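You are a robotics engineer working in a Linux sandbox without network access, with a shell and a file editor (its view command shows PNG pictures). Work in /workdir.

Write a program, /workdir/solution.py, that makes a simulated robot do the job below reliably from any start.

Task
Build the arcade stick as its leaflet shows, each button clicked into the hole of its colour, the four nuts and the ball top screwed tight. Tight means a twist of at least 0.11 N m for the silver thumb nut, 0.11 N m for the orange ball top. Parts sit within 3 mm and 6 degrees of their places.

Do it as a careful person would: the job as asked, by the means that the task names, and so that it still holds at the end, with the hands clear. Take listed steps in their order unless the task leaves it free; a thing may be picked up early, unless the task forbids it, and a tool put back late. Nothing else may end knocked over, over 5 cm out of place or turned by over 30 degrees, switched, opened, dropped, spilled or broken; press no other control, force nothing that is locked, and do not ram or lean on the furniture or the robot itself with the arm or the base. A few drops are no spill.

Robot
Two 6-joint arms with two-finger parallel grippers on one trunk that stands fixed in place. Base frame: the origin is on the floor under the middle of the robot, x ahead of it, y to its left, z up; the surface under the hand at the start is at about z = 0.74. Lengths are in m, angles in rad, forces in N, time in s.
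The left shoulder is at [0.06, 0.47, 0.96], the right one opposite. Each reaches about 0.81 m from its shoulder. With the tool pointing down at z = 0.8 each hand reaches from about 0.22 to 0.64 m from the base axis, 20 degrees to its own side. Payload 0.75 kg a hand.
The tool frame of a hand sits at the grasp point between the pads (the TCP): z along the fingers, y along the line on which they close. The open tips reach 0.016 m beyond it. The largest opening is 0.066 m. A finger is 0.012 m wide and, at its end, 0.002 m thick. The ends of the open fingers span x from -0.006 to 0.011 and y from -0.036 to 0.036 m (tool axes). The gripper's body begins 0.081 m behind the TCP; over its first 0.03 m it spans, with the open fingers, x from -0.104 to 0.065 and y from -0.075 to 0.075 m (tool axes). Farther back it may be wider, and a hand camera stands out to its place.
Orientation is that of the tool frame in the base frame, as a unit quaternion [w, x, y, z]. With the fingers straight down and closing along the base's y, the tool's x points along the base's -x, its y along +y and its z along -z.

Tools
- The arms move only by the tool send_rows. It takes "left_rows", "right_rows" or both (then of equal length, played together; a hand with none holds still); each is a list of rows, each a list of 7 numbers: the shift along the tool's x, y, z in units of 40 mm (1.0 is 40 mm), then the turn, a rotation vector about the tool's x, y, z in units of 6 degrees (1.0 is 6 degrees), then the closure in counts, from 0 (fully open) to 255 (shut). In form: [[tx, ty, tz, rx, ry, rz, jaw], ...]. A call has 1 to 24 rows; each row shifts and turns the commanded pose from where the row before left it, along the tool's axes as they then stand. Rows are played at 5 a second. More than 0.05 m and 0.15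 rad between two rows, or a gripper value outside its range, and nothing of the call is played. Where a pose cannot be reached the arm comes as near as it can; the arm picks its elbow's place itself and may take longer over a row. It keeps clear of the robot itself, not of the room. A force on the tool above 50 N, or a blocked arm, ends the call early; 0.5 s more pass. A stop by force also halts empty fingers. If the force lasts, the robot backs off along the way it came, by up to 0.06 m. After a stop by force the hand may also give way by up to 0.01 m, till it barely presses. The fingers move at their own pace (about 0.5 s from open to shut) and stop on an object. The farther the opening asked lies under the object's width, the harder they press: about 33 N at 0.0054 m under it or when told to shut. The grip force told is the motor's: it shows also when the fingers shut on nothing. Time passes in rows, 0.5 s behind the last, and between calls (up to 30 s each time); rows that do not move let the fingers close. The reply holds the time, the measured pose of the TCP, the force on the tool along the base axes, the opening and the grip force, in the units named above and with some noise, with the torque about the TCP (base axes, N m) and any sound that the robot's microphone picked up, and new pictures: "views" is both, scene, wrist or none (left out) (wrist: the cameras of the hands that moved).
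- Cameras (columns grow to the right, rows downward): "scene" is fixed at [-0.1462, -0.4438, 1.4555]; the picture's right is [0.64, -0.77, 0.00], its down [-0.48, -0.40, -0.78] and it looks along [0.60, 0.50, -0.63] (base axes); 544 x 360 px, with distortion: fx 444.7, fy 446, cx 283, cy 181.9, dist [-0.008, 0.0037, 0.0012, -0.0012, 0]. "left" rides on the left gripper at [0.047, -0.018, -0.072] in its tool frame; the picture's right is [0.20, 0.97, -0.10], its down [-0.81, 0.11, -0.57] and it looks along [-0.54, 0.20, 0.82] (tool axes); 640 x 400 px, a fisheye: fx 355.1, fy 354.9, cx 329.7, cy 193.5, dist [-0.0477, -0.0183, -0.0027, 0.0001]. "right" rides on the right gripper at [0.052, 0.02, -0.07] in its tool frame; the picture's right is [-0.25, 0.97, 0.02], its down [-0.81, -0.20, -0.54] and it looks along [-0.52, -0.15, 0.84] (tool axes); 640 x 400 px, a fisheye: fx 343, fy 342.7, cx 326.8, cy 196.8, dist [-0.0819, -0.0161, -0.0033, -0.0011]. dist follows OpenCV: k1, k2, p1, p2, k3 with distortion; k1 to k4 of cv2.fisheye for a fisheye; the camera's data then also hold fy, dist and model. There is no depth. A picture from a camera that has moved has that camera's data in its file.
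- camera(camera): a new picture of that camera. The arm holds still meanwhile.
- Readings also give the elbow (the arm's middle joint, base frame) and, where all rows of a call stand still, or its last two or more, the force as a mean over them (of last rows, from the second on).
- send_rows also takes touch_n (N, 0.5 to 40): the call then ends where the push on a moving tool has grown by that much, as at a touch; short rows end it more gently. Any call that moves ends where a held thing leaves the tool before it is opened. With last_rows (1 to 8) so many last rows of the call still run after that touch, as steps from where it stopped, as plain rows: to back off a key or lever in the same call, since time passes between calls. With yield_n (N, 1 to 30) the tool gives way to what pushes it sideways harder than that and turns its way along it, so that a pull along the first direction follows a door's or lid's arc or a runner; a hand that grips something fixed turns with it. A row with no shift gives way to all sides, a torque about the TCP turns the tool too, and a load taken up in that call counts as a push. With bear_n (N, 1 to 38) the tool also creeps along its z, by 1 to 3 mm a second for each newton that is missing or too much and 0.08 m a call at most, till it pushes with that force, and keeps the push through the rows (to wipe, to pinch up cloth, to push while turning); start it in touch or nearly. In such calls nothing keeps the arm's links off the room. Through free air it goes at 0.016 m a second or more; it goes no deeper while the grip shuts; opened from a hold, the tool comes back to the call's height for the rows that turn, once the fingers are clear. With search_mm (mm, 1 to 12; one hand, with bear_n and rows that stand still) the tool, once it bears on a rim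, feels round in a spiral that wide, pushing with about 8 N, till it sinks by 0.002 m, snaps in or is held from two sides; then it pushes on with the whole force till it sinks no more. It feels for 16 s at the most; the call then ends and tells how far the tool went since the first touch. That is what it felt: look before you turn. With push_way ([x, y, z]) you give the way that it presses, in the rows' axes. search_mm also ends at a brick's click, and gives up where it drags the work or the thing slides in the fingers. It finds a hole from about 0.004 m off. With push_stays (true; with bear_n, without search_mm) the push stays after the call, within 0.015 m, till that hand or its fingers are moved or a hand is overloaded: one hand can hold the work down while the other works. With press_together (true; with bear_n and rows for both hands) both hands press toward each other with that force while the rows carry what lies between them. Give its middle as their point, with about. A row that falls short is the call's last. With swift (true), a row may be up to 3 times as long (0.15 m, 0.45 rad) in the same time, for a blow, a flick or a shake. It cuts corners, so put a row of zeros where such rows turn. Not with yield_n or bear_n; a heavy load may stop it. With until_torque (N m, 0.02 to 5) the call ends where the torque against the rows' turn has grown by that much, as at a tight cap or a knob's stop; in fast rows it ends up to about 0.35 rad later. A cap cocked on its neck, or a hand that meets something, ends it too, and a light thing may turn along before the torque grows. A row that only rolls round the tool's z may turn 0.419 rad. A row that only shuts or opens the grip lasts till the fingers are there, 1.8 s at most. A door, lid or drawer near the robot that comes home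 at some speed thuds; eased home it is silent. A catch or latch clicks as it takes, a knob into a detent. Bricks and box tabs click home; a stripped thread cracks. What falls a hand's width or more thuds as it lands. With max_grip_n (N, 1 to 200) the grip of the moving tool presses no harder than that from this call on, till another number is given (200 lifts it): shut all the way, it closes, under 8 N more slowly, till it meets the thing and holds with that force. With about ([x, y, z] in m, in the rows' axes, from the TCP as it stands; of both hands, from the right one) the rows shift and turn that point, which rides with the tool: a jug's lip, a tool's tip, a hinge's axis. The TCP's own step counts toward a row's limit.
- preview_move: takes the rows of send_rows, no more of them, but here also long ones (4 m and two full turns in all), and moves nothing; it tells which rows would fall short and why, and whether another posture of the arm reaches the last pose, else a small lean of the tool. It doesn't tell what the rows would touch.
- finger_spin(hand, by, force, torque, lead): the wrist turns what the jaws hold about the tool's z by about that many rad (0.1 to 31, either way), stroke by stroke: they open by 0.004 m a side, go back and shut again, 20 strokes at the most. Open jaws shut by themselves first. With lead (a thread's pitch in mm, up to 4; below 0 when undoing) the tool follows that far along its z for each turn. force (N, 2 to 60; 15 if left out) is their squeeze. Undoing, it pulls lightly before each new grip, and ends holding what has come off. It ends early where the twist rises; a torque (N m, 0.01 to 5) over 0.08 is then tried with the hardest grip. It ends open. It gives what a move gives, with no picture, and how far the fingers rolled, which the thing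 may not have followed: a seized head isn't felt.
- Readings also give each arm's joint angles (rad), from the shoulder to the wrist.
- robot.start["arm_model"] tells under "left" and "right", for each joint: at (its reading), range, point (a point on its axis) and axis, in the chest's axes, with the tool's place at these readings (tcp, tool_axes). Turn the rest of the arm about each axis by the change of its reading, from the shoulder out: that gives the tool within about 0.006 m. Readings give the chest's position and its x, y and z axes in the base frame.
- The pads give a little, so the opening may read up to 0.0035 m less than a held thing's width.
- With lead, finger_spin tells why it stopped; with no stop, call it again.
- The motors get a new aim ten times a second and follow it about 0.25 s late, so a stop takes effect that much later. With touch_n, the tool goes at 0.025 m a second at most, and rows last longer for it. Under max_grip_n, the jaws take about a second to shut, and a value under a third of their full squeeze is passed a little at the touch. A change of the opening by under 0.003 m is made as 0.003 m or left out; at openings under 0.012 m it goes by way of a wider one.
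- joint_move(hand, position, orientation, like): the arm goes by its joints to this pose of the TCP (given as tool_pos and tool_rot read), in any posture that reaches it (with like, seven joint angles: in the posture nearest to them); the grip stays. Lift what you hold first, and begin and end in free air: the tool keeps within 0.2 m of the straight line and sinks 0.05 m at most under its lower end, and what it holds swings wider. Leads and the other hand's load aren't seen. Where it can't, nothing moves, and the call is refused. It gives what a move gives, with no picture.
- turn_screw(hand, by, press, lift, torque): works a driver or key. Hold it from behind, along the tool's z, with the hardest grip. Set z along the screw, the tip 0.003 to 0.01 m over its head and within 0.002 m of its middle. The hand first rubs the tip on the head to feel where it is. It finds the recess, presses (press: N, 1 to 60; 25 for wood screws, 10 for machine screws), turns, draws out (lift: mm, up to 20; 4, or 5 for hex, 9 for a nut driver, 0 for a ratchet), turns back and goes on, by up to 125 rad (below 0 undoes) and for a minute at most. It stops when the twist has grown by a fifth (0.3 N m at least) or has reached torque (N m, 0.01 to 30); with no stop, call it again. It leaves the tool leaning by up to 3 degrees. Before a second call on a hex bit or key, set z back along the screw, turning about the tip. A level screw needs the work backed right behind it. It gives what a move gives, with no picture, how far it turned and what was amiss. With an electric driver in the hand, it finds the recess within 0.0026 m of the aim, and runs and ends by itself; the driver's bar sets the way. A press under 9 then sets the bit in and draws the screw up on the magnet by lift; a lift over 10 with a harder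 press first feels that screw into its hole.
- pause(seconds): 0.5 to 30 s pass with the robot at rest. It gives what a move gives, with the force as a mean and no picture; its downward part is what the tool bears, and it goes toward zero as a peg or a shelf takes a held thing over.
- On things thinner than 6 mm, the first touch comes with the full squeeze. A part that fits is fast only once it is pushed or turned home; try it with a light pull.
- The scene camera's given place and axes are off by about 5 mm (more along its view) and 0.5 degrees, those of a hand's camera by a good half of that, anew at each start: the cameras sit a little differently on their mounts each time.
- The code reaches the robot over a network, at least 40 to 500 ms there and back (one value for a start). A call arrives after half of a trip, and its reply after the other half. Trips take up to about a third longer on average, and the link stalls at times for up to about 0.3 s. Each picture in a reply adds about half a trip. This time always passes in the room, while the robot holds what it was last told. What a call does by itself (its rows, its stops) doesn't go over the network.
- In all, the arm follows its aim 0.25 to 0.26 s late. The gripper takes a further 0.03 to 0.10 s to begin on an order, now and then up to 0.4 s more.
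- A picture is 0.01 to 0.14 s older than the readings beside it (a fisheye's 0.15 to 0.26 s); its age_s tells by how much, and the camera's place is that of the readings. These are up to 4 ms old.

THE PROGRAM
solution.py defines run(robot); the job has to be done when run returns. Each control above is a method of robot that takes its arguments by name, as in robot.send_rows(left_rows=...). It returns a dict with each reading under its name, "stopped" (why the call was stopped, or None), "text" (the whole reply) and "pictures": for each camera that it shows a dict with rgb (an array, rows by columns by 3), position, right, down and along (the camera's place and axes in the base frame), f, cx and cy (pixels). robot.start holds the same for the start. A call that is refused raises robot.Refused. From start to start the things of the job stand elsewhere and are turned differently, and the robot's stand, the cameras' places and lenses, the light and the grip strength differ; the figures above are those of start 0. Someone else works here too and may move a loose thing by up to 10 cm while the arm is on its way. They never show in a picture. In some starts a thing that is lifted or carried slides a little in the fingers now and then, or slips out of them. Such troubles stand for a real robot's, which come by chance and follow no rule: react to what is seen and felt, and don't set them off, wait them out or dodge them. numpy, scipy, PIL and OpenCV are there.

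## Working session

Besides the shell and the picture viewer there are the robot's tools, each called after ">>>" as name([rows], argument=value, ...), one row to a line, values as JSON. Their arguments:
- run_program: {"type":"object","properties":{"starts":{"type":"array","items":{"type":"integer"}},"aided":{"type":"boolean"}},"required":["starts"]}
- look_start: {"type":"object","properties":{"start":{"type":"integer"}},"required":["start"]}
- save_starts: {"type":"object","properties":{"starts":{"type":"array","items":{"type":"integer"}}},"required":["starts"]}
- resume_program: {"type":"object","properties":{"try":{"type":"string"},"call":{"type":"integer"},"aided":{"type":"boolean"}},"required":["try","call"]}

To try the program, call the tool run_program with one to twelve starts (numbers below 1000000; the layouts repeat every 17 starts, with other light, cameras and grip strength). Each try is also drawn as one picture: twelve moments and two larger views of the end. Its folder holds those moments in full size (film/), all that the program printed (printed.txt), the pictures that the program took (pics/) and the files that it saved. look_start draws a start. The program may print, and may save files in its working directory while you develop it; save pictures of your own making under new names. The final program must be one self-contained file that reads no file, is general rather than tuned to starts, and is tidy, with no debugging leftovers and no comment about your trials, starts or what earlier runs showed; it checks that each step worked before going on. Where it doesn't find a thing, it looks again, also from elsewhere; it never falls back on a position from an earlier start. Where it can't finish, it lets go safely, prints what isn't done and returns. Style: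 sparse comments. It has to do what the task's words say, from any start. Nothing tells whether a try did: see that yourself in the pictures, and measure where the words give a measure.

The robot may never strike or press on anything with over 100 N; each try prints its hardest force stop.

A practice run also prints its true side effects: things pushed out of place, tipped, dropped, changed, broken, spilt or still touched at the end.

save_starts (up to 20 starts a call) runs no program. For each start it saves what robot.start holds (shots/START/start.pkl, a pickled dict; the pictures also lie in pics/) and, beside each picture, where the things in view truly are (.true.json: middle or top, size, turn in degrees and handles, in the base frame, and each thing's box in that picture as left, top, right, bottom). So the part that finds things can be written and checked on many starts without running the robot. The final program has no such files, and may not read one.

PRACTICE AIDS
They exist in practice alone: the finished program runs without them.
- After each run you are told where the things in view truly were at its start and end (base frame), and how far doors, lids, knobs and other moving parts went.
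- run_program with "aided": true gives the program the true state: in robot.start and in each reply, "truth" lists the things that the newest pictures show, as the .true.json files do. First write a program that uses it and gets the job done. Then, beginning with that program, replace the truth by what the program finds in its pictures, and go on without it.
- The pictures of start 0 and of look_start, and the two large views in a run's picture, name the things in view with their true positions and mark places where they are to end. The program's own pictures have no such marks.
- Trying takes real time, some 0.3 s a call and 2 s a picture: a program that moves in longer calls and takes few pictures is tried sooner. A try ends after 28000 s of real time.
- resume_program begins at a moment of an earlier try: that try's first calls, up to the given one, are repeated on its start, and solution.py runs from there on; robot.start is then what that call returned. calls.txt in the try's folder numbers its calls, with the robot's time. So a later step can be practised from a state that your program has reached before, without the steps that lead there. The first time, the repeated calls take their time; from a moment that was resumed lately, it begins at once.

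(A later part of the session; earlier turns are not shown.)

```bash
cd /workdir && cat src/g_find.py
```

```text
MAT_COLOUR, UNSEEN_COLOUR = vec(100, 140, 114), vec(160, 135, 100)
BENCH_MIDDLE, BENCH_HALF = vec(0.46, 0.08, 0.748), (0.3, 0.62)
BENCH_DEPTH, GROUND_PITCH = 450, 3 * MM


def grid(half_x, half_y, pitch):
    xs, ys = (np.arange(-round(half / pitch), round(half / pitch) + 1) * pitch for half in (half_x, half_y))
    return np.stack(np.meshgrid(xs, ys, [0.0]), -1)[:, :, 0]


def ramp(x, low, high):
    return np.clip((x - low) / (high - low), 0, 1)


def tones(rgb):
    """Redness, blueness and brightness on a log scale."""
    red, green, blue = np.moveaxis(np.log(rgb + 8), -1, 0)
    return red - green, blue - green, np.log((rgb.max(-1) + 8) / 148)


def likeness(kind, rgb):
    red, blue, light = tones(rgb)
    if kind == "mat":
        return ramp(red, -0.12, -0.22) * ramp(light, -1.1, -0.8)
    if kind in ("red", "board"):
        return ramp(red, 0.35, 0.6) * ramp(blue, -0.65, -0.4)
    if kind == "ball":
        return ramp(red, 0.3, 0.45) * ramp(blue, -0.35, -0.6)
    if kind == "yellow":
        return ramp(abs(red - 0.15), 0.35, 0.25) * ramp(blue, -0.45, -0.85)
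    if kind == "green":
        return ramp(red, -0.36, -0.55) * ramp(blue, -0.24, -0.42)
    if kind == "blue":
        return ramp(blue, 0.15, 0.35)
    if kind == "case":
        return ramp(light, -0.2, -0.45) * ramp(np.ptp(rgb, axis=-1), 30, 17)
    if kind == "panel":
        return ramp(rgb.min(-1), 110, 140) * ramp(np.hypot(red, blue), 0.3, 0.18)
    if kind in ("sleeve", "washer"):
        dark = ramp(light, -0.3, -1.0) if kind == "sleeve" else ramp(light, 0, -0.4)
        return dark * ramp(np.ptp(rgb, axis=-1), 30, 14)
    grey = ramp(np.hypot(red, blue), 0.3, 0.05)
    return grey if kind == "lever" else grey * ramp(light, -0.6, 0.3)


def match(view, kind, pattern, pitch, pose, span, yaws):
    """Slides and turns a flat pattern about a pose to where the picture agrees with it best."""
    half = np.array(pattern.shape[::-1]) // 2 * pitch
    plane = grid(half[0] + span, half[1] + span, pitch)
    best = (-np.inf, pose)
    for yaw in yaws:
        frame = pose.turned(turn(UP * yaw))
        rgb, free = view.sample(frame(plane))
        score = cv2.matchTemplate(np.float32((2 * likeness(kind, rgb) - 1) * free), np.float32(pattern), cv2.TM_CCORR)
        row, column = np.unravel_index(score.argmax(), score.shape)
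        if score.max() > best[0]:
            best = (score.max(), Pose(frame(plane[row, column] + vec(*half, 0)), frame.R))
    return best[1]


def pattern_of(kind, pitch):
    plane = grid(140, 95, pitch)[..., :2]
    x, y = abs(plane[..., 0]), plane[..., 1]
    if kind == "case":
        return np.where((x < 123) & (abs(y) < 78), 1.0, np.where((x > 129) | (abs(y) > 84), -1.5, 0.0))
    pattern = np.where((x < 125) & (y < 80) & (y > -50), 1.0, -1.0)
    for place, radius in [(SEAT, 25)] + [(place, 12 if colour == "white" else 18) for colour, place in HOLES]:
        pattern[norm(plane - place) < radius] = -1.5
    return pattern


def spot(view, thing, span, swing):
    """Fits the case or the panel in one picture, up to span and swing away from where it is believed to be."""
    size, pose = thing.shape.radius / np.hypot(125, 80), thing.pose + thing.shape.middle
    for pitch, step in ((6, 8 * DEG), (3, 2 * DEG)):
        yaws = np.arange(-round(swing / step), round(swing / step) + 1) * step
        pose = match(view, thing.kind, pattern_of(thing.kind, pitch), pitch * size, pose, span, yaws)
        span, swing = 12 * MM, 6 * DEG
    poses = [pose - thing.shape.middle]
    if thing.kind == "case":
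        poses.append(poses[0].turned(turn(UP * np.pi)))
    reaches = (16, 10, 6, 4, 3, 2) if thing.kind == "case" else (6, 6, 4, 3, 2)
    return max((Fit([view], thing.shape, pose, [0.02] * 3 + [0.08] * 3, reaches) for pose in poses), key=merit)


def merit(fit):
    return fit.support * min(fit.share / 0.6, 1)


def mosaic(views, plane):
    total, weights = 0, 1e-9
    for view in views:
        rgb, free = view.sample(plane)
        sight = view.pose.p - plane
        weight = free * sight[..., 2] ** 6 / norm(sight) ** 8
        total, weights = total + rgb * weight[..., None], weights + weight
    return (total + 1e-9 * UNSEEN_COLOUR) / weights[..., None]


def outside(points, solid):
    """How far points lie outside a convex solid, seen from above."""
    corners = cv2.convexHull(np.float32(solid[:, :2]))[:, 0]
    normals = unit((np.roll(corners, -1, 0) - corners) @ np.array([[0, -1], [1, 0]]))
    return (points[..., :2] @ normals.T - (corners * normals).sum(1)).max(-1)


def resting_poses(kind, shape, place):
    """The ways in which a part can rest about a place: first standing, then fallen over."""
    yaws = {"board": range(0, 180, 10), "lever": range(0, 90, 10)}.get(kind, (0,))
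    yield [flat_pose(place, yaw * DEG) for yaw in yaws]
    if kind in BUTTONS + ("nut", "sleeve"):
        tilt, span = (84, 360) if kind in BUTTONS else (90, 180)
        turns = [turn(UP * yaw * DEG) @ turn(EY * tilt * DEG) for yaw in range(0, span, 20)]
        turns += [turn(EY * np.pi)] * (kind in BUTTONS)
        points = np.vstack(shape.solids)
        yield [Pose(place - R @ shape.middle * vec(1, 1, 0) - UP * (points @ R[2]).min(), R) for R in turns]


def best_views(views, point, radius, count):
    rim = (ring(radius, 0, count=12) + point)[None]
    scores = [view.sample(rim)[1].mean() ** 3 / norm(view.pose.p - point) for view in views]
    return [views[i] for i in np.argsort(scores)[::-1][:count] if scores[i] > 0.4 * max(scores)]


class World:
    """What the pictures have shown: the things, their common size and where the mat is bare."""

    def __init__(self):
        self.scale, self.shapes, self.things = 1.0, {}, []
        self.resize(0.965)
        self.case = Thing("case", flat_pose(BENCH_MIDDLE + 0.04 * EX, -np.pi / 2), self.shapes)
        self.panel = Thing("panel", flat_pose(BENCH_MIDDLE + vec(0.02, 0.2, 0.014)), self.shapes)
        self.ground = grid(*BENCH_HALF, GROUND_PITCH) + BENCH_MIDDLE * vec(1, 1, 0)
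        self.bare, self.seen = np.zeros((2,) + self.ground.shape[:2])

    @property
    def size(self):
        return self.scale * MM

    @property
    def face(self):
        """What shows of the work from above."""
        return self.case if self.panel.seat is None else self.panel

    def resize(self, factor):
        self.scale *= factor
        self.shapes.update(part_shapes(self.scale))

    def of_kind(self, kind):
        return [thing for thing in self.things if thing.kind == kind]

    def clear_view(self, view, thing=None):
        """The view without what other things hide."""
        point = None if thing is None else thing.middle
        others = [other for other in self.things if other is not thing]
        if point is not None:
            line = point + unit(view.pose.p - point) * np.arange(0.01, 0.2, 0.005)[:, None]
            others = [other for other in others if other.seat is None and any(
                ((outside(line, solid) < thing.shape.radius) & (line[:, 2] < solid[:, 2].max() + 0.01)).any()
                and outside(point, solid) > 0 for solid in other.solids)]
        return view.without([solid for other in others for solid in other.solids])

    def note_ground(self, view):
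        plane = self.ground + UP * (self.level + 3 * MM)
        rgb, free = self.clear_view(view).sample(plane)
        weight = free / norm(view.pose.p - plane) ** 2
        self.bare += weight * likeness("mat", rgb)
        self.seen += weight

    def open_ground(self, besides=()):
        """How far each place on the mat lies from its edge, from fixtures and from things."""
        free = np.uint8(self.bare > 0.7 * self.seen)
        for thing in self.things:
            near = norm((self.ground - thing.middle)[..., :2]) < thing.shape.radius + 0.03
            if thing not in besides:
                free[near] &= outside(self.ground[near], np.vstack(thing.solids)) > 0
        return cv2.distanceTransform(free, cv2.DIST_L2, 5) * GROUND_PITCH

    def bare_spots(self, thing, arms):
        """Places to put a thing down, those handiest for these arms first."""
        spare = self.open_ground([thing]) - thing.shape.radius
        far = [np.maximum(norm((self.ground - arm.shoulder)[..., :2]) - 0.5, 0) for arm in arms]
        cost = (far[0] / 0.12) ** 2 + (far[1] / 0.08) ** 2 + 4 * np.exp(-spare / 0.008) + norm(self.ground - thing.middle * FLAT)
        cost[spare < 4 * MM] = np.inf
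        spots = []
        while np.isfinite(cost.min()) and len(spots) < 12:
            spots.append(self.ground[np.unravel_index(cost.argmin(), cost.shape)])
            cost[norm(self.ground - spots[-1]) < 0.035] = np.inf
        return [spot + UP * self.level for spot in spots]

    def find_big(self, views, thing, span):
        swing = 48 * DEG if thing is self.case else np.pi
        fit = max((spot(view, thing, span, swing) for view in views), key=merit)
        if merit(fit) > 0.5:
            thing.pose = flat_pose(fit.pose.p, fit.pose.yaw)
        return merit(fit) > 0.5

    def calibrate(self, views, rough=False):
        sightings = []
        for view, thing in itertools.product(views, (self.case, self.panel)):
            fit = (spot(view, thing, 0.04, 8 * DEG) if rough
                   else Fit([view], thing.shape, thing.pose, [5 * MM] * 3 + [0.02] * 3, (10, 6, 3, 2)))
            if fit.support > 0.6 and fit.share > 0.25:
                sightings.append((thing, fit.marks[0]))
        self.resize(adjust(sightings))
        self.level = self.case.pose.p[2] - FEET * self.size
        for view in views:
            view.arm.settle(view)

    def find_parts(self, views, plane, kinds=tuple(PARTS)):
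        """Adds those missing parts of these kinds that rest on the plane."""
        views = [self.clear_view(view) for view in views]
        pitch = norm(plane[0, 1] - plane[0, 0])
        pictures = {height: mosaic(views, plane + UP * height * MM) for height in (1, 12, 33)}
        for kind in kinds:
            shape = self.shapes[kind]
            likes = [np.float32(likeness(kind, pictures[height])) for height in ((33,) if kind == "lever" else (1, 12))]
            spread = shape.radius / pitch
            score = np.max([cv2.GaussianBlur(like, (0, 0), 0.55 * spread) - cv2.GaussianBlur(like, (0, 0), 1.6 * spread)
                            for like in likes], axis=0) * np.where(self.on_bench(plane), 1, 0.3)
            peaks = (score == ndimage.maximum_filter(score, int(spread) * 2 + 1)) & (score > 0.03)
            places = [place for place in plane[peaks][np.argsort(-score[peaks])] if self.vacant(place, kind)]
            missing = PARTS[kind] - len(self.of_kind(kind))
            found = []
            for place in places[:missing + 10]:
                if sum(grade > 0.8 for grade, _ in found) < missing:
                    found.append(self.fit_resting(views, kind, place))
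            for grade, pose in sorted(found, key=first, reverse=True):
                if grade > 0.45 and len(self.of_kind(kind)) < PARTS[kind] and self.vacant(pose(shape.middle), kind):
                    self.things.append(Thing(kind, pose, self.shapes))
                    self.things[-1].merit = grade  # DEV
                elif grade > 0.45: print('   rej', kind, round(grade, 2), (pose.p / MM).round())  # DEV

    def find_backdrop(self, views):
        """The leaflet stands behind the mat's far edge."""
        plane = self.ground + UP * self.level
        mat = ndimage.binary_opening(likeness("mat", mosaic(views, plane)) > 0.7, iterations=5)
        mat &= (abs(self.case.pose.inv(plane)[..., :2]) < (0.42, 0.26)).all(-1)
        points = plane[mat]
        angle = cv2.minAreaRect(np.float32(points[:, :2] / MM))[2] * DEG
        away = turn(UP * wrap(angle, np.pi / 2))
        self.backdrop = Pose(away[:, 0] * ((points @ away[:, 0]).max() + 25 * MM) + UP * self.level, away)

    def on_bench(self, points):
        return abs(self.backdrop.inv(points)[..., 0] / self.size + BENCH_DEPTH / 2) < BENCH_DEPTH / 2

    def vacant(self, place, kind):
        room = min(0.6 * self.shapes[kind].radius, 8 * MM)
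        return all(outside(place, np.vstack(thing.solids)) > room for thing in self.things)

    def fit_resting(self, views, kind, place):
        shape = self.shapes[kind]
        views = best_views(views, place + UP * 12 * MM, min(shape.radius, 0.02), 4)
        pitch = max(shape.radius / 10, 1.8 * MM)
        levels = (-MAT, 0, MAT) if kind in ("board", "washer") else (-MAT, -MAT / 2, 0)
        shifts = np.vstack([grid(6 * pitch, 6 * pitch, pitch).reshape(-1, 3) + UP * z * self.size for z in levels])
        found = [(0, None)]
        for poses in resting_poses(kind, shape, place) if views else ():
            for pose in scan(views, shape, poses, shifts, 0.8 * pitch)[:2]:
                fit = Fit(views, shape, pose, [4 * MM, 4 * MM, 1.2 * MM, 0.03, 0.03, 0.3], (6, 4, 2))
                found.append((merit(fit) * self.resemblance(views, kind, fit.pose), fit.pose))
            if max(map(first, found)) > 0.8:
                break
        return max(found, key=first)

    def refind(self, view, thing):
        """Takes a loose thing's exact place from a close picture; false if it is not there."""
        view, shape = self.clear_view(view, thing), thing.shape
        pitch = np.clip(shape.radius / 10, 1.2 * MM, 2 * MM)
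        pose = scan([view], shape, [thing.pose], grid(8 * MM, 8 * MM, pitch).reshape(-1, 3), 0.8 * pitch)[0]
        fit = Fit([view], shape, pose, [3 * MM, 3 * MM, 0.5 * MM, 0.005, 0.005, 0.1], (8, 5, 3, 2))
        grade = merit(fit)
        note('refind', view, thing, fit, grade)  # DEV
        if grade > 0.4:
            thing.pose = fit.pose
        return grade > 0.4

    def hidden_by(self, thing):
        """The solids of the parts that sit on the work's face."""
        under = ("board", "lever", "panel") if self.face is self.panel else ()
        solids = [solid for other in self.things if other.seat is not None and other is not thing
                  and other.kind not in under for solid in other.solids]
        return solids + [solid for lever in self.of_kind("lever") if under for solid in lever.solids[1:]]

    def follow_work(self, view, load=None):
        """Takes the case's exact place from a picture; false if it is not where it was."""
        face = self.face
        view = view.without(self.hidden_by(face) + (load.solids if load else []), 3)
        pose = flat_pose(face.pose.p, face.pose.yaw)
        fit = Fit([view], face.shape, pose, [2 * MM, 2 * MM, MM, 0.002, 0.002, 0.015], (12, 7, 4, 2))
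        note('work', view, face, fit)  # DEV
        if fit.support > 0.4:
            self.put_work(fit.pose)
        return fit.support > 0.4

    def put_work(self, face_pose):
        self.case.pose = face_pose if self.face is self.case else face_pose @ self.panel.seat.inv
        for thing in self.things:
            if thing.seat is not None:
                thing.pose = self.case.pose @ thing.seat

    def resemblance(self, views, kind, pose):
        """About 1 where the kind's colour fills the outline and does not go on beyond it."""
        shape = self.shapes[kind]
        solid = shape.solids[0]
        inner = pose(solid.mean(0) + (solid - solid.mean(0)) * vec(0.5, 0.7)[:, None, None])
        around = (ring(max(shape.radius, shape.height / 2) + 8 * MM, 0) + pose(shape.middle))[None]
        filled = np.concatenate([[0]] + [likeness(kind, rgb)[free] for rgb, free in (v.sample(inner) for v in views)])
        beyond = np.percentile(likeness(kind, mosaic(views, around)), 85) if kind in ("nut", "white", "sleeve") else 0.3
        return (ramp(filled.mean(), 0, 0.4 if kind in TINTS else 0.15) * (1.2 - 0.4 * ramp(beyond, 0.15, 0.45))
                * (1 if self.on_bench(pose.p) else 0.55))


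def balance(arm, views):
    """Scales a camera's colours so that the mat has its usual green."""
    plane = grid(0.15, 0.3, 5 * MM) + BENCH_MIDDLE
    pixels = np.vstack([rgb[free] for rgb, free in (view.sample(plane) for view in views)])
    red, blue, light = tones(pixels)
    arm.gain = MAT_COLOUR / np.median(pixels[(red + blue < -0.25) & (red < -0.08) & (light > -0.9)], axis=0)
    for view in views:
        view.rgb *= np.float32(arm.gain)
```

```bash
cd /workdir && cat src/i_plan.py src/j_hands.py
```

```text
LEANS = np.array([0, 8, 16, 24, 32, 40, 48, 56, 64, -12, -24, -36, -48, -60]) * DEG
SYMMETRY = {"board": 2, "lever": 4, "panel": 1}
SCREWED = ("nut", "ball")
RELAY_COST, STROKE_STEP = 2.5, 6 * DEG
CASE_PIECES = ([box((a[0], 0.97 * b[0]), (a[1], 0.97 * b[1]), (RIM,)) for a, b in sides((-125, 125), (-80, 80), 0)]
               + [ring(3, STUD_TOP, stud, 6) for stud in STUDS] + [box((-125, 125), (-80, 80), (FLOOR,))])


class Grip:
    """A way to hold a part: where the pads meet it (mm), how wide it is there and how the hand stands to it."""

    def __init__(self, size, point, width, yaw, lean, pad=(3, 11), spare=7, cost=0.0):
        self.point, self.width, self.lean, self.cost = vec(*point) * size, width * size, lean, cost
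        self.opening = min(self.width + 2 * spare * MM, WIDEST)
        self.pad = vec(pad[0], 0, pad[1]) * MM
        self.tool = hand_pose(self.point, yaw, lean) @ Pose(-self.pad)


def hole_grips(size, pairs, leans):
    """Grips on the panel with each finger in a hole."""
    grips = []
    for pair, lean, half_turn in itertools.product(pairs, leans, (0, np.pi)):
        a, b = (vec(*HOLES[index][1], PLATE / 2) for index in pair)
        grips.append(Grip(size, (a + b) / 2, norm(a - b) - 28.5, heading(a - b) + np.pi / 2 + half_turn, lean, (3, 10)))
    return grips


def grips_of(kind, size, standing):
    if kind == "panel":
        return hole_grips(size, ((0, 3), (1, 2)), LEANS)
    if kind == "board":
        return ([Grip(size, (0, 0, 8), 30, yaw, lean, (3, 13.5)) for yaw in (0, np.pi) for lean in LEANS]
                + [Grip(size, (0, y, 8), 44, np.pi / 2, lean, (3, 13.5), 5, 0.7) for y in (-11.5, 11.5) for lean in LEANS])
    if kind == "lever":
        return [Grip(size, (0, 0, 60), 9, yaw * DEG, lean, (2, 8), 10) for yaw in range(0, 90, 18) for lean in LEANS]
    height, width, pad = {"nut": (10, 19, (3, 11.5)), "ball": (17, 34.2, (2, 9)), "sleeve": (24, 13, (3, 10)),
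                          "washer": (1, 36, (3, 13)), "white": (21.2, 27, (3, 12))}.get(kind, (21.2, 33, (3, 12)))
    grips = [Grip(size, (0, 0, height), width, 0, lean, pad) for lean in LEANS]
    if kind in SCREWED:
        grips[0] = Grip(size, (0, 0, height), width, 0, 0, (0, pad[1]))
    return grips


@functools.lru_cache(64)
def hand_points(opening):
    """Points on the hand in the tool frame, each with the radius that it stands for."""
    solids = finger_solids(opening)
    shares = vec(0, 0.1, 0.2, 0.35, 0.5, 0.75, 1)[:, None, None]
    tips = np.vstack([np.vstack(solid[:4] + shares * (solid[4:] - solid[:4])) for solid in solids[:2]])
    rail, camera = box((-13, 13), np.linspace(-64, 64, 7), (-86,)), box((34, 52), (-16, 0, 16), (-81,))
    wrist = box((-24, 22), (-18, 18), (-115, -140, -165, -190, -210))
    body = np.vstack([rail, camera, wrist, box((-50, -72, -94), (-11, 11), (-114,))]) * MM
    fingers = np.vstack([tips, *solids[2:]])
    return np.vstack([fingers, body]), np.r_[np.zeros(len(fingers)), np.full(len(body), 18 * MM)]


class Room:
    """The things as upright prisms, for keeping the hand and its load clear of them."""

    def __init__(self, world, handled=None):
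        self.world, prisms = world, []
        for thing in world.things:
            solids = [] if thing is handled else thing.solids
            if thing is world.case:
                solids = [thing.pose(solid * world.size) for solid in CASE_PIECES]
            normals = turn(UP * thing.squared.yaw)[:2] @ ring(1, 0, count=12).T
            prisms += [(normals, (solid[:, :2] @ normals).max(0), solid[:, 2].max()) for solid in solids]
        self.normals, self.offsets, self.tops = (np.array(column) for column in zip(*prisms))

    def gaps(self, points, radii):
        near = ((points[0, :2] @ self.normals - self.offsets).max(1) < 0.25) & (self.tops > points[:, 2].min() - 0.03)
        beside = (self.normals[near].transpose(2, 0, 1) @ points[:, :2].T - self.offsets[near].T[..., None]).max(0)
        gaps = np.maximum(beside - radii, points[:, 2] - radii - self.tops[near, None]).min(0, initial=1)
        behind = self.world.backdrop.inv(points)
        return np.min([gaps, 0.2 * behind[:, 2] - behind[:, 0] - radii + 0.01,
                       np.where(radii > 0, behind[:, 2] - radii, 1)], axis=0)

    def crowding(self, tool, opening, above=-1.0):
        """A cost for how close things come to those parts of the hand that are so far above the fingertips."""
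        points, radii = hand_points(opening)
        points = tool(points)
        gap = self.gaps(points, radii)[points[:, 2] > tool(FINGERTIP)[2] + above].min()
        return np.inf if gap < 0 else 4 * np.exp(-gap / (3 * MM))

    def clear(self, arm, poses, margin):
        points, radii = hand_points(arm.jaw if arm.load is None else arm.opening)
        if arm.load is not None:
            corners = np.vstack(arm.load.shape.solids)
            spans = [np.linspace(low, high, 2 + int((high - low) / 0.02)) for low, high in zip(corners.min(0), corners.max(0))]
            load = arm.hold(box(*spans))
            points, radii = np.vstack([points, load]), np.r_[radii, np.zeros(len(load))]
        return all(self.gaps(pose(points), radii).min() > margin for pose in poses)


def strain(arm, tools):
    """How awkward poses are for an arm; infinite where they are out of reach."""
    spare = LONGEST - np.maximum(arm.stretch(tools), arm.stretch(tools + 0.04 * UP))
    margins = arm.margins(tools)
    cost = ((np.pi - tools.tilt) ** 2 * 3 + np.exp(-spare.clip(0) / 0.012) + np.exp(-margins[..., 3:] / 0.3).sum(-1)
            + 0.1 * (np.pi - margins[..., 5]))
    return np.where((spare > 3 * MM) & (margins.min(-1) > 0.06), cost, np.inf)


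def ways(room, arms, kind, pose, grips):
    """For each arm and grip that can hold the part at this pose: the cost, and the pose turned to suit."""
    count = SYMMETRY.get(kind, 24 if pose.tilt < 0.5 else 2)
    turns = pose.R @ np.array([turn(UP * 2 * np.pi * k / count) for k in range(count)])
    found = {}
    for arm, grip in itertools.product(arms, grips):
        costs = strain(arm, Pose(pose.p + turns @ grip.tool.p, turns @ grip.tool.R)) + grip.cost
        best = (np.inf, None)
        for k in np.argsort(costs):
            if costs[k] + 0.1 < best[0]:
                turned = Pose(pose.p, turns[k])
                best = min(best, (costs[k] + room.crowding(turned @ grip.tool, grip.opening), turned), key=first)
        if best[1] is not None:
            found[arm, grip] = best
    return found


class Leg:
    """One arm takes a part from its start to an end with one grip."""

    def __init__(self, starts, ends):
        self.cost = np.inf
        for key, (cost, start) in starts.items():
            if key in ends and cost + ends[key][0] < self.cost:
                (self.arm, self.grip), self.start, self.end, self.cost = key, start, ends[key][1], cost + ends[key][0]


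def cheapest(found, count):
    return [grip for _, grip in sorted(found, key=lambda key: found[key][0])[:count]]


def plan_leg(world, arms, thing, goal):
    """The leg to the goal or, where that is hard, to a bare spot from which it is easy."""
    room, kind = Room(world, thing), thing.kind
    grips = grips_of(kind, world.size, thing.pose.tilt < 0.5)
    starts = ways(room, arms, kind, thing.squared, grips)
    ends = ways(room, arms, kind, goal, [grip for grip in grips if not grip.cost])
    best = Leg(starts, ends)
    best.final, least = True, best.cost
    if not starts or not ends or least < min(map(first, starts.values())) + min(map(first, ends.values())) + RELAY_COST:
        return best
    grips = list(dict.fromkeys(cheapest(starts, 12) + cheapest(ends, 12)))
    takers = [min(found, key=lambda key: found[key][0])[0] for found in (starts, ends)]
    for place in world.bare_spots(thing, takers)[:6]:
        for yaw in range(0, 180, 45) if kind == "board" else (0,):
            stop = ways(room, arms, kind, flat_pose(place, yaw * DEG), grips)
            leg = Leg(starts, stop)
            total = leg.cost + Leg(stop, ends).cost + RELAY_COST
            if total < least:
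                best, least, leg.final = leg, total, False
    return best


def plan_strokes(world, arms, thing):
    """The arm and grip that turn a part farthest at a stroke, and the part's headings at both ends of it."""
    room, place, options = Room(world, thing), world.case.pose(thing.seat.p), []
    yaws = -STROKE_STEP * np.arange(round(2 * np.pi / STROKE_STEP))
    turns = np.array([turn(UP * yaw) for yaw in yaws])
    for arm, grip in itertools.product(arms, grips_of(thing.kind, world.size, True)):
        tools = Pose(place + turns @ grip.tool.p, turns @ grip.tool.R)
        joints = arm.inverse(tools)
        good = np.isfinite(strain(arm, tools)) & (arm.stretch(tools) < LONGEST - 8 * MM)
        good[good] = [room.crowding(Pose(p, R), grip.opening, 0.01) < 1 for p, R in zip(tools.p[good], tools.R[good])]
        linked = good & np.roll(good, -1) & (abs(np.roll(joints, -1, 0) - joints).max(1) < 3 * STROKE_STEP)
        for run, in ndimage.find_objects(ndimage.label(np.tile(linked, 2))[0]):
            sweep = (run.stop - run.start) * STROKE_STEP
            options.append((1 / sweep + 0.6 * grip.lean ** 2, (arm, grip, -run.start * STROKE_STEP, sweep)))
    if not options:
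        raise Trouble(f"no hand can turn the {thing.kind}")
    return min(options, key=first)[1]


# Where each hand looks from: x, y, z, then yaw, lean and roll in degrees. The first is also where it waits.
LOOKOUTS = {
    "left": ((.28, .4, .99, 0, -10, 0), (.44, .38, .98, 0, 0, 0), (.53, .22, .97, -10, 10, 0), (.43, .1, .96, -10, 0, 0),
             (.27, .12, .98, 0, -10, 0), (.45, .2, .95, 70, 0, 0), (.33, .3, .88, -20, 25, 0),
             (.35, .33, .96, -85, 5, 0), (.52, .2, .93, -80, 10, 15), (.5, .48, .94, -90, 0, 0)),
    "right": ((.28, -.32, .98, 0, -10, 0), (.44, -.33, .98, 0, 0, 0), (.53, -.2, .97, 0, 10, 0),
              (.42, -.06, .96, 10, 0, 0), (.27, -.05, .98, 0, -10, 0), (.4, -.12, .95, -70, 0, 0),
              (.33, -.22, .88, 25, 25, 0), (.33, -.27, .96, 85, 5, 0), (.52, -.06, .93, 80, 15, -15),
              (.53, -.3, .94, 90, 0, 0))}


def lookout(x, y, z, yaw, lean, roll):
    pose = hand_pose((x, y, z), yaw * DEG, lean * DEG)
    return pose @ Pose(R=turn(-EX * roll * DEG))


class Hands:
    """Looking, fetching and carrying with two arms, one at a time."""

    def __init__(self, robot):
        self.arms = [Arm(robot, side) for side in ("left", "right")]
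        self.world, self.busy = World(), None

    def rest(self, arm):
        return hand_pose(arm.shoulder + vec(0.28, 0, 0.01), 0)

    def survey(self):
        world, views = self.world, []
        self.arms[0].jump(self.rest(self.arms[0]))
        for arm in self.arms[::-1]:
            poses, own = [lookout(*spot) for spot in LOOKOUTS[arm.side]], []
            arm.jump(poses[0])
            for pose in poses:
                arm.move(pose, pose)
                own.append(arm.look())
            arm.move(self.rest(arm))
            arm.find_mount(own)
            for view in own:
                arm.settle(view)
                view.mask_fingers()
            balance(arm, own)
            views += own
        if not (world.find_big(views, world.case, 0.22) and world.find_big(views, world.panel, 0.25)):
            raise Trouble("the case or the panel was not found")
        world.things = [world.case, world.panel]
        for rough in (True, False, False):
            world.calibrate(views, rough)
        world.find_backdrop(views)
        world.find_parts(views, grid(*BENCH_HALF, 2 * MM) + vec(*BENCH_MIDDLE[:2], world.level))
        for view in views:
            world.note_ground(view)
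        log('survey', len(world.things), world.scale, [arm.offsets / DEG for arm in self.arms])  # DEV

    def travel(self, arm, goal):
        """Goes to a pose over the things in between, as low as is safe."""
        if self.busy not in (None, arm):
            self.travel(self.busy, self.rest(self.busy))
        self.busy, room = arm, Room(self.world, arm.load)
        for rise in np.arange(0, 0.16, 0.015):
            height = max(arm.tool.p[2], goal.p[2]) + rise
            over = [arm.drawn_in(pose + UP * (height - pose.p[2])) for pose in (arm.tool, goal)]
            if room.clear(arm, [arm.forward(q + arm.offsets) for q in arm.course(*over, 0.012)], 12 * MM):
                break
        if not arm.in_step:
            arm.move(over[0])
            arm.jump(over[0])
        arm.move(*over, over[1], arm.drawn_in(goal))

    def view_work(self, arm, point, like):
        """Looks at the work about a point from where much of it shows, with the hand turned nearly like this pose."""
        face, room, outlook = self.world.face, Room(self.world, arm.load), arm.outlook()
        edges, options = face.pose(face.shape.lines[::3, 0])[None], []
        turns = [like.R] + [hand_pose(point, like.yaw + np.pi + yaw * DEG, lean * DEG).R
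                            for yaw in (-80, -40, 0, 40, 80) for lean in (-20, -5, 10, 25, 40)]
        for R, distance, aside in itertools.product(turns, (0.15, 0.19, 0.24), (-0.5, 0, 0.5)):
            pose = arm.gaze(R, point, distance, aside)
            share = outlook.sample(pose.inv(edges))[1].mean()
            cost = 0.3 / (share + 0.02) + norm(turn_of(R @ like.R.T)) + 8 * norm(pose.p - like.p)
            options.append((cost, pose))
        for _, pose in sorted(options, key=first):
            if np.isfinite(strain(arm, pose)) and room.clear(arm, [pose], 12 * MM):
                self.travel(arm, pose)
                return arm.look()
        raise Trouble(f"the {arm.side} hand has no view of the work")

    def pick(self, arm, thing, grip):
        arm.jaw = grip.opening
        aim = (thing.middle + thing.pose(grip.point)) / 2
        self.travel(arm, arm.gaze((thing.pose @ grip.tool).R, aim, 0.12 + thing.shape.height / 2 + thing.shape.radius / 3))
        if not self.world.refind(arm.look(), thing):
            raise Trouble(f"the {thing.kind} is not where it was")
        goal = thing.squared @ grip.tool
        arm.move(goal + 0.025 * UP, goal + 7 * MM * UP, pace=0.015)
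        arm.reach(goal, (0.6 if thing.kind in SCREWED else 1.8) * MM)
        arm.grip(0)
        log('gripped', thing.kind, arm.opening / MM, grip.width / MM, goal.inv(arm.tool.p) / MM)  # DEV
        if abs(arm.opening - grip.width) > 6 * MM:
            arm.grip(grip.opening)
            raise Trouble(f"the fingers missed the {thing.kind}")
        hold = arm.tool.inv @ thing.pose
        arm.load, arm.hold, arm.grasp = thing, hold - EY * hold(grip.point)[1], grip
        arm.move(goal + 0.035 * UP, pace=0.015)
        self.check_hold(arm, arm.look())

    def check_hold(self, arm, view):
        """Sees how the load sits in the fingers; a slip is believed only where it fits clearly better."""
        thing = arm.load
        if arm.opening < arm.grasp.width - 6 * MM:
            raise Trouble(f"the {thing.kind} slipped out of the fingers")
        thing.pose = view.tool @ arm.hold
        frame = flat_pose(thing.pose(arm.grasp.point), heading(view.tool.R[:, 1]))
        firm = Fit([view], thing.shape, thing.pose, [0.3 * MM, MM, 0.3 * MM, 0.002, 0.002, 0.02], (8, 5, 3, 2), frame)
        slid = Fit([view], thing.shape, thing.pose, [0.5 * MM, 3 * MM, 3 * MM, 0.03, 0.01, 0.05], (16, 10, 6, 4, 2), frame)
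        fit = slid if slid.support > firm.support + 0.08 else firm
        note('hold', view, thing, fit, firm.support, slid.support)  # DEV
        if fit.support > 0.45:
            thing.pose, arm.hold = fit.pose, view.tool.inv @ fit.pose

    def let_go(self, arm):
        thing, arm.load = arm.load, None
        thing.pose = arm.tool @ arm.hold
        arm.grip(arm.opening + 8 * MM)
        arm.move(arm.drawn_in(arm.tool + 0.03 * UP), pace=0.015)

    def put_down(self, arm, pose):
        thing, goal = arm.load, pose @ arm.hold.inv
        self.travel(arm, goal + 0.02 * UP)
        arm.move(goal + 4 * MM * UP, pace=0.01)
        arm.move(goal, pace=0.004, free=False, push=1)
        self.let_go(arm)
        thing.pose = flat_pose(thing.pose.p * FLAT + pose.p * UP, thing.pose.yaw)

    def fetch(self, thing, seat):
        """Gets the part into a hand that can bring it to its seat; gives that arm and the seat turned to suit."""
        for _ in range(4):
            leg = plan_leg(self.world, self.arms, thing, self.world.case.pose @ seat)
            if not np.isfinite(leg.cost):
                raise Trouble(f"no way to bring the {thing.kind} to its place")
            log('LEG', thing.kind, leg.arm.side, round(leg.grip.lean / DEG), leg.final, leg.start.p / MM, leg.end.p / MM)  # DEV
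            thing.pose = leg.start
            self.pick(leg.arm, thing, leg.grip)
            if leg.final:
                return leg.arm, self.world.case.pose.inv @ leg.end
            self.put_down(leg.arm, leg.end)
        raise Trouble(f"the {thing.kind} did not get within reach")
```

```bash
cd /workdir && cat dev/harness.py dev/x3.py dev/x5.py dev/ed.py dev/lib.py dev/n.py dev/plan0.py dev/sv.py mk.py; ls runs
```

```text
import pickle, time, sys
np.set_printoptions(precision=2, suppress=True, linewidth=200)
class Tap:
    def __init__(s, robot):
        s.robot, s.start, s.Refused, s.n = robot, robot.start, robot.Refused, 0
        s.f = open('calls.pkl', 'wb'); s.dump('start', {}, robot.start); s.last = robot.start
    def dump(s, name, kw, r):
        r = dict(r); r['pictures'] = {k: dict(p, rgb=cv2.imencode('.png', np.asarray(p['rgb']), [16, 1])[1]) for k, p in (r.get('pictures') or {}).items()}
        pickle.dump((name, kw, r), s.f); s.f.flush()
    def __getattr__(s, name):
        if name.startswith('__'): raise AttributeError(name)
        def f(**kw):
            s.n += 1
            try: r = getattr(s.robot, name)(**kw)
            except s.Refused as e: s.dump(name, kw, {'refused': str(e)}); raise
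            s.dump(name, kw, r)
            if 'clock' in r: s.last = r
            if name != 'camera' and extra(r) not in ('', 'Done.'): log('      >>', name, extra(r)[:400])
            return r
        return f
    def __reduce__(s): return (dict, ())
def extra(r):
    return ' | '.join(l for l in r['text'].split('\n') if not l.startswith(('clock', 'left_', 'right_', 'chest', 'left joints', 'right joints')))
TAP = None; NOTE = [0]; T0 = time.time()
def log(*a):
    a = [round(float(x), 3) if isinstance(x, (float, np.floating)) else x for x in a]
    with open('log.txt', 'a') as f: print(f"{TAP.n}@{TAP.last['clock']:.0f}", *a, file=f)
def note(tag, view, thing, fit, *more):
    NOTE[0] += 1; s = 2
    im = cv2.resize(view.rgb.clip(0, 255).astype(np.uint8), None, fx=s, fy=s, interpolation=cv2.INTER_CUBIC)
    cs, _ = cv2.findContours(cv2.resize(view.free, None, fx=s, fy=s, interpolation=0), cv2.RETR_LIST, cv2.CHAIN_APPROX_SIMPLE); cv2.drawContours(im, cs, -1, (120, 120, 255), 1)
    for u in (view.project(fit.pose(thing.shape.edges(fit.pose.inv(view.pose.p))[0])) + .5) * s - .5: cv2.circle(im, tuple((u * 16).astype(int).tolist()), 28, (255, 0, 255), -1, cv2.LINE_AA, 4)
    cv2.putText(im, f'{NOTE[0]} {tag} {thing.kind} {fit.support:.2f}', (10, 40), 0, 1.2, (255, 255, 0), 2)
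    with open('notes.pkl', 'ab') as f: pickle.dump((NOTE[0], TAP.n, tag, thing.kind, (thing.pose.p, thing.pose.R), (fit.pose.p, fit.pose.R), (view.pose.p, view.pose.R), np.packbits(view.free)), f)
    cv2.imwrite(f'n{NOTE[0]:03d}.jpg', im[..., ::-1], [1, 80])
    log(f'   #{NOTE[0]}', tag, thing.kind, f'{fit.support:.2f}/{fit.share:.2f}', (fit.pose(thing.shape.middle) - thing.middle) / MM, (turn_of(fit.pose.R @ thing.pose.R.T) / DEG).round(1), *more)
def begin(robot, state=None):
    global TAP
    TAP = Tap(robot)
    if state is None: return Job(TAP)
    import base64, zlib
    TAP.n, NOTE[0], job = Unp(io.BytesIO(zlib.decompress(base64.b64decode(state)))).load()
    for a in job.arms: a.robot = TAP
    job.world.resize(1)
    return job
import io
class Pk(pickle.Pickler):
    def persistent_id(s, o): return o.__name__ if isinstance(o, type) and o.__module__ == Pose.__module__ else None
class Unp(pickle.Unpickler):
    def persistent_load(s, n): return globals()[n]
def checkpoint(job):
    for a in job.arms: a.last_view = copy.copy(a.last_view); a.last_view.rgb = np.zeros_like(a.last_view.rgb)
    with open(f'state{TAP.n}.pkl', 'wb') as f: Pk(f).dump((TAP.n, NOTE[0], job))
    log('CHECKPOINT', round(time.time() - T0))
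STATE = None
def get(job, t, p):
    W = job.world; seat = Pose(vec(*p) * W.size)
    for a in job.arms:
        if a.load is t:
            n = SYMMETRY.get(t.kind, 24); y = (W.case.pose.inv @ t.pose).yaw
            return a, getattr(job, 'seat', flat_pose(seat.p, y - wrap(y, 2 * np.pi / n)))
    a, job.seat = job.fetch(t, seat); checkpoint(job); return a, job.seat
def tr(name,z=.77):
    if 'truth' not in TAP.last: return ''
    r=TAP.camera(camera='scene'); return [(t['centre'],t['yaw'],t['tilt'],t['foot_top_z'][0]) for t in r['truth'] if any(n in t['name'] for n in name.split()) and t['centre'][2]>z]
def run(robot):
    job=begin(robot,STATE); W=job.world
    if STATE is None: job.survey(); checkpoint(job)
    try:
      for kind,p,entry in (('board',(*PINS,PIN_BED),10),('lever',(*SEAT,FLOOR),10),('panel',(0,0,RIM),13.5)):
        t=W.of_kind(kind)[0]
        if t.seat is not None: continue
        arm,seat=get(job,t,p); job.lower(arm,seat,entry); job.let_go(arm)
        if kind=='panel': t.seat=seat
        else: job.inspect(arm,t,seat)
        checkpoint(job)
    except Trouble as e: log('TROUBLE',e)
def run(robot):
    job=begin(robot,STATE); W=job.world; arm=job.arms[0]; t=arm.load
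    try:
        if t: job.let_go(arm); t.seat=job.seat; job.inspect(arm,t,job.seat)
        t=W.of_kind('nut')[1]; arm,seat=get(job,t,(*STUDS[3],RIM+PLATE)); job.lower(arm,seat,10.5,4.5); job.let_go(arm); job.inspect(arm,t,seat); t.seat=seat; checkpoint(job)
        job.screw(t); job.inspect(arm,t,seat); t.seat=seat; checkpoint(job)
    except Trouble as e: log('TROUBLE',e)
import glob,re
def path(k): return glob.glob(f'/workdir/src/{k}_*.py')[0] if len(k)==1 else '/workdir/'+k
def sub(k,a,b,n=1):
    p=path(k); s=open(p).read(); assert s.count(a)>=1,('missing',a); assert n==0 or s.count(a)==n,('many',a,s.count(a)); open(p,'w').write(s.replace(a,b))
def span(s,name):
    m=list(re.finditer(r'^( *)(@.*\n *)?(def|class) '+name+r'\b',s,re.M)); assert len(m)==1,(name,len(m)); m=m[0]
    e=re.compile(r'\n+ {0,%d}\S'%len(m.group(1))).search(s,m.end())
    return m.start(),(e.start()+1 if e else len(s))
def put(k,name,text):
    "replace a def/class by text"
    p=path(k); s=open(p).read(); a,b=span(s,name); text=text.strip('\n')
    open(p,'w').write(s[:a]+text+'\n'+s[b:] if text else s[:a].rstrip('\n')+'\n'+s[b:])
def after(k,name,text):
    p=path(k); s=open(p).read(); a,b=span(s,name); text=text.strip('\n')
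    open(p,'w').write(s[:b]+('\n' if text[0]==' ' else '\n\n')+text+'\n'+s[b:])
import glob,pickle,os,sys,time
DEBUG=True
_d=os.path.dirname(os.path.abspath(__file__))
for _f in sorted(glob.glob(_d+'/../src/[a-y]_*.py')): exec(compile(open(_f).read(),_f,'exec'))
from mont import mont
np.set_printoptions(precision=2,suppress=True,linewidth=200)
def q2R(q): return Rotation.from_quat([q[1],q[2],q[3],q[0]]).as_matrix()
def told(p): return Pose(p['position'],Rotation.from_matrix(np.array([p['right'],p['down'],p['along']]).T).as_matrix())
def draw(v,items,s=2,crop=None):
    im=cv2.resize(v.rgb.clip(0,255).astype(np.uint8),None,fx=s,fy=s,interpolation=cv2.INTER_CUBIC)
    cs,_=cv2.findContours(cv2.resize(v.free,None,fx=s,fy=s,interpolation=0),cv2.RETR_LIST,cv2.CHAIN_APPROX_SIMPLE); cv2.drawContours(im,cs,-1,(120,120,255),1)
    for sh,pose in items:
        X=sh if isinstance(sh,np.ndarray) else sh.edges(pose.inv(v.pose.p))[0]
        for u in (v.project(pose(X))+.5)*s-.5: cv2.circle(im,tuple((u*16).astype(int).tolist()),16,(255,0,255),-1,cv2.LINE_AA,4)
    if crop is not None:
        c=(v.project(crop[0])*s).astype(int); h=int(crop[1]*s); im=cv2.getRectSubPix(im,(2*h,2*h),(float(c[0]),float(c[1])))
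    return im
def survey(run,tags=None):
    S,L=pickle.load(open(glob.glob(f'/workdir/runs/{run}/log.pkl')[0],'rb')); V=[]; A={}
    for h in('right','left'):
        a=A[h]=Linkage(S,h); vs=[]
        for l in L:
            if l['h']==h and l['r']['pictures'] and l['r'][h+'_width']>.06: v=a.view(l['r']['pictures'][h],l['r'][h+'_width']); v.tag=l['tag']; vs.append(v)
        a.find_mount(vs)
        for v in vs: a.settle(v); v.mask_fingers()
        V+=vs
    return S,A,V
def calls(run):
    f=open(glob.glob(f'/workdir/runs/{run}*/calls.pkl')[0],'rb'); L=[]
    while True:
        try: L.append(pickle.load(f))
        except Exception: return L
def pic(p): return dict(p,rgb=cv2.imdecode(p['rgb'],1))
def note(tag,view,thing,fit,*more): print(tag,thing.kind,f'{fit.support:.2f}/{fit.share:.2f}',(fit.pose(thing.shape.middle)-thing.middle)/MM,(turn_of(fit.pose.R@thing.pose.R.T)/DEG).round(1),*more)
log=print
class Unp(pickle.Unpickler):
    def persistent_load(s,n): return globals()[n]
def state(run,n): return Unp(open(glob.glob(f'/workdir/runs/{run}*/state{n}.pkl')[0],'rb')).load()[2]
def view_at(job,C,i,off=0):
    n,kw,r=C[i-off]; side=kw['camera']; a=job.arms[side=='right']
    w=[c[2][side+'_width'] for c in C[:i-off+1] if side+'_width' in c[2]][-1]
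    v=a.view(pic(r['pictures'][side]),w); v.mask_fingers(); return v
def show(ims,n=2,f='a'):
    ims=list(ims)
    while len(ims)%n: ims.append(ims[0]*0)
    cv2.imwrite(f'/workdir/v/{f}.png',np.vstack([np.hstack(ims[i:i+n]) for i in range(0,len(ims),n)])[...,::-1])
def notes(run):
    f=open(glob.glob(f'/workdir/runs/{run}*/notes.pkl')[0],'rb'); L={}
    while True:
        try: x=pickle.load(f); L[x[0]]=x
        except Exception: return L
def noted(job,C,N,off=0):
    k,i,tag,kind,p0,p1,vp,free=N; v=view_at(job,C,i,off); v.free=np.unpackbits(free).reshape(v.free.shape); return v,kind,Pose(*p0),Pose(*p1)
import sys,glob,cv2,numpy as np
ims=[]
for a in sys.argv[1:]:
    if '_' in a: d=glob.glob('/workdir/runs/'+a.replace('_','_start')+'*')[0]; continue
    ims.append(cv2.imread(f'{d}/n{int(a):03d}.jpg'))
n=1 if len(ims)==1 else 2 if len(ims)<=4 else 3; f={1:.8,2:.5,3:.4}[n]
ims=[cv2.resize(i,None,fx=f,fy=f,interpolation=3) for i in ims]
while len(ims)%n: ims.append(ims[0]*0)
cv2.imwrite('/workdir/v/a.png',np.vstack([np.hstack(ims[i:i+n]) for i in range(0,len(ims),n)]))
from lib import *
for n in sys.argv[1:]:
    S,A,V,W=pickle.load(open(f'/tmp/b{n}.pkl','rb')); arms=list(A.values()); t0=time.time(); out=[]
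    top=RIM+PLATE
    steps=[('board',(*PINS,PIN_BED)),('lever',(*SEAT,FLOOR)),('panel',(0,0,RIM))]+[('nut',(*s,top)) for s in STUDS]+[(c,(*p,top-20.3+5)) for c,p in HOLES]+[('sleeve',(*SEAT,FLOOR+COLLAR_TOP+5)),('washer',(*SEAT,top+25)),('ball',(*SEAT,FLOOR+SHOULDER))]
    for k,p in steps:
        seat=Pose(vec(*p)*W.size); goal=W.case.pose@seat; t=[t for t in W.of_kind(k) if t.seat is None][0]; s=k[:3]+':'
        for i in range(3):
            l=plan_leg(W,arms,t,goal)
            if not np.isfinite(l.cost): s+='XX'; break
            s+=f'{l.arm.side[0]}{l.grip.lean/DEG:.0f}({l.cost:.0f})'; t.pose=l.end
            if l.final: break
        t.pose=goal; t.seat=seat; out.append(s)
    print(int(n)%17,' '.join(out),round(time.time()-t0),flush=True)
from lib import *
KIND=dict(encoder='board',lever='lever',control='panel',shaft='sleeve',dust='washer',silver='nut',red='red',yellow='yellow',green='green',blue='blue',small='white',orange='ball')
class Replay:
    def __init__(s,run):
        s.C=calls(run); s.start=dict(s.C[0][2]); s.i=0
    def __getattr__(s,name):
        if name.startswith('__'): raise AttributeError
        def f(**kw):
            s.i+=1; r=dict(s.C[s.i][2]); r['pictures']={k:pic(p) for k,p in r['pictures'].items()}; return r
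        return f
def replay(run):
    time.sleep=lambda t:0; R=Replay(run); job=Job(R); V=[]; old=World.note_ground
    World.note_ground=lambda s,v:(V.append(v),old(s,v)); job.survey(); World.note_ground=old
    return R.start,job,V
def errs(S,W):
    e=[]
    for t in S['truth']:
        c=min(W.of_kind(KIND[t['name'].split()[0]]),key=lambda h:norm(h.middle-t['centre'])); e.append((c.middle-t['centre'])/MM)
    return np.array(e)
if __name__=='__main__':
  for run in sys.argv[1:]:
    S,job,V=replay(run.replace('_','_start')); W=job.world
    for v in V:
        P=v.arm.forward(v.joints+v.arm.offsets); print(v.arm.side[0],v.joints.round(1),((v.tool.p-P.p)/MM).round(1),turn_of(v.tool.R@P.R.T)/DEG)
    e=errs(S,W); print(e.mean(0)); print((e-e.mean(0)).T.round(1)); print(((np.array([t.pose.p[2] for t in W.things])-W.level)/W.size).round(1))
import sys,glob,zlib,base64
s=''.join(open(f).read() for f in sorted(glob.glob('/workdir/src/[a-z]_*.py')))
if len(sys.argv)>1:
    s+=open('/workdir/dev/harness.py').read()+open(sys.argv[1]).read()+'\n'
    for a in sys.argv[2:]: s+=('STATE=%r'%base64.b64encode(zlib.compress(open(a,'rb').read())) if a.endswith('.pkl') else a)+'\n'
else: s=''.join(l for l in s.splitlines(True) if '# DEV' not in l)
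compile(s,'solution.py','exec'); open('/workdir/solution.py','w').write(s)
002_start0
003_start0
004_start0
005_start0
006_start0
008_start102
008_start103
008_start104
008_start105
009_start106
009_start107
009_start108
009_start109
009_start110
009_start111
009_start112
009_start113
009_start114
009_start115
009_start117
009_start118
010_start0
011_start0
012_start0
012_start103
013_start104
013_start114
014_start104
015_start104
016_start104
016_start114
017_start114
018_start104
018_start114
019_start104
020_start104
020_start114
021_start114
022_start104
022_start114
023_start114
024_start114
025_start114
026_start114
027_start114
028_start114
029_start114
```

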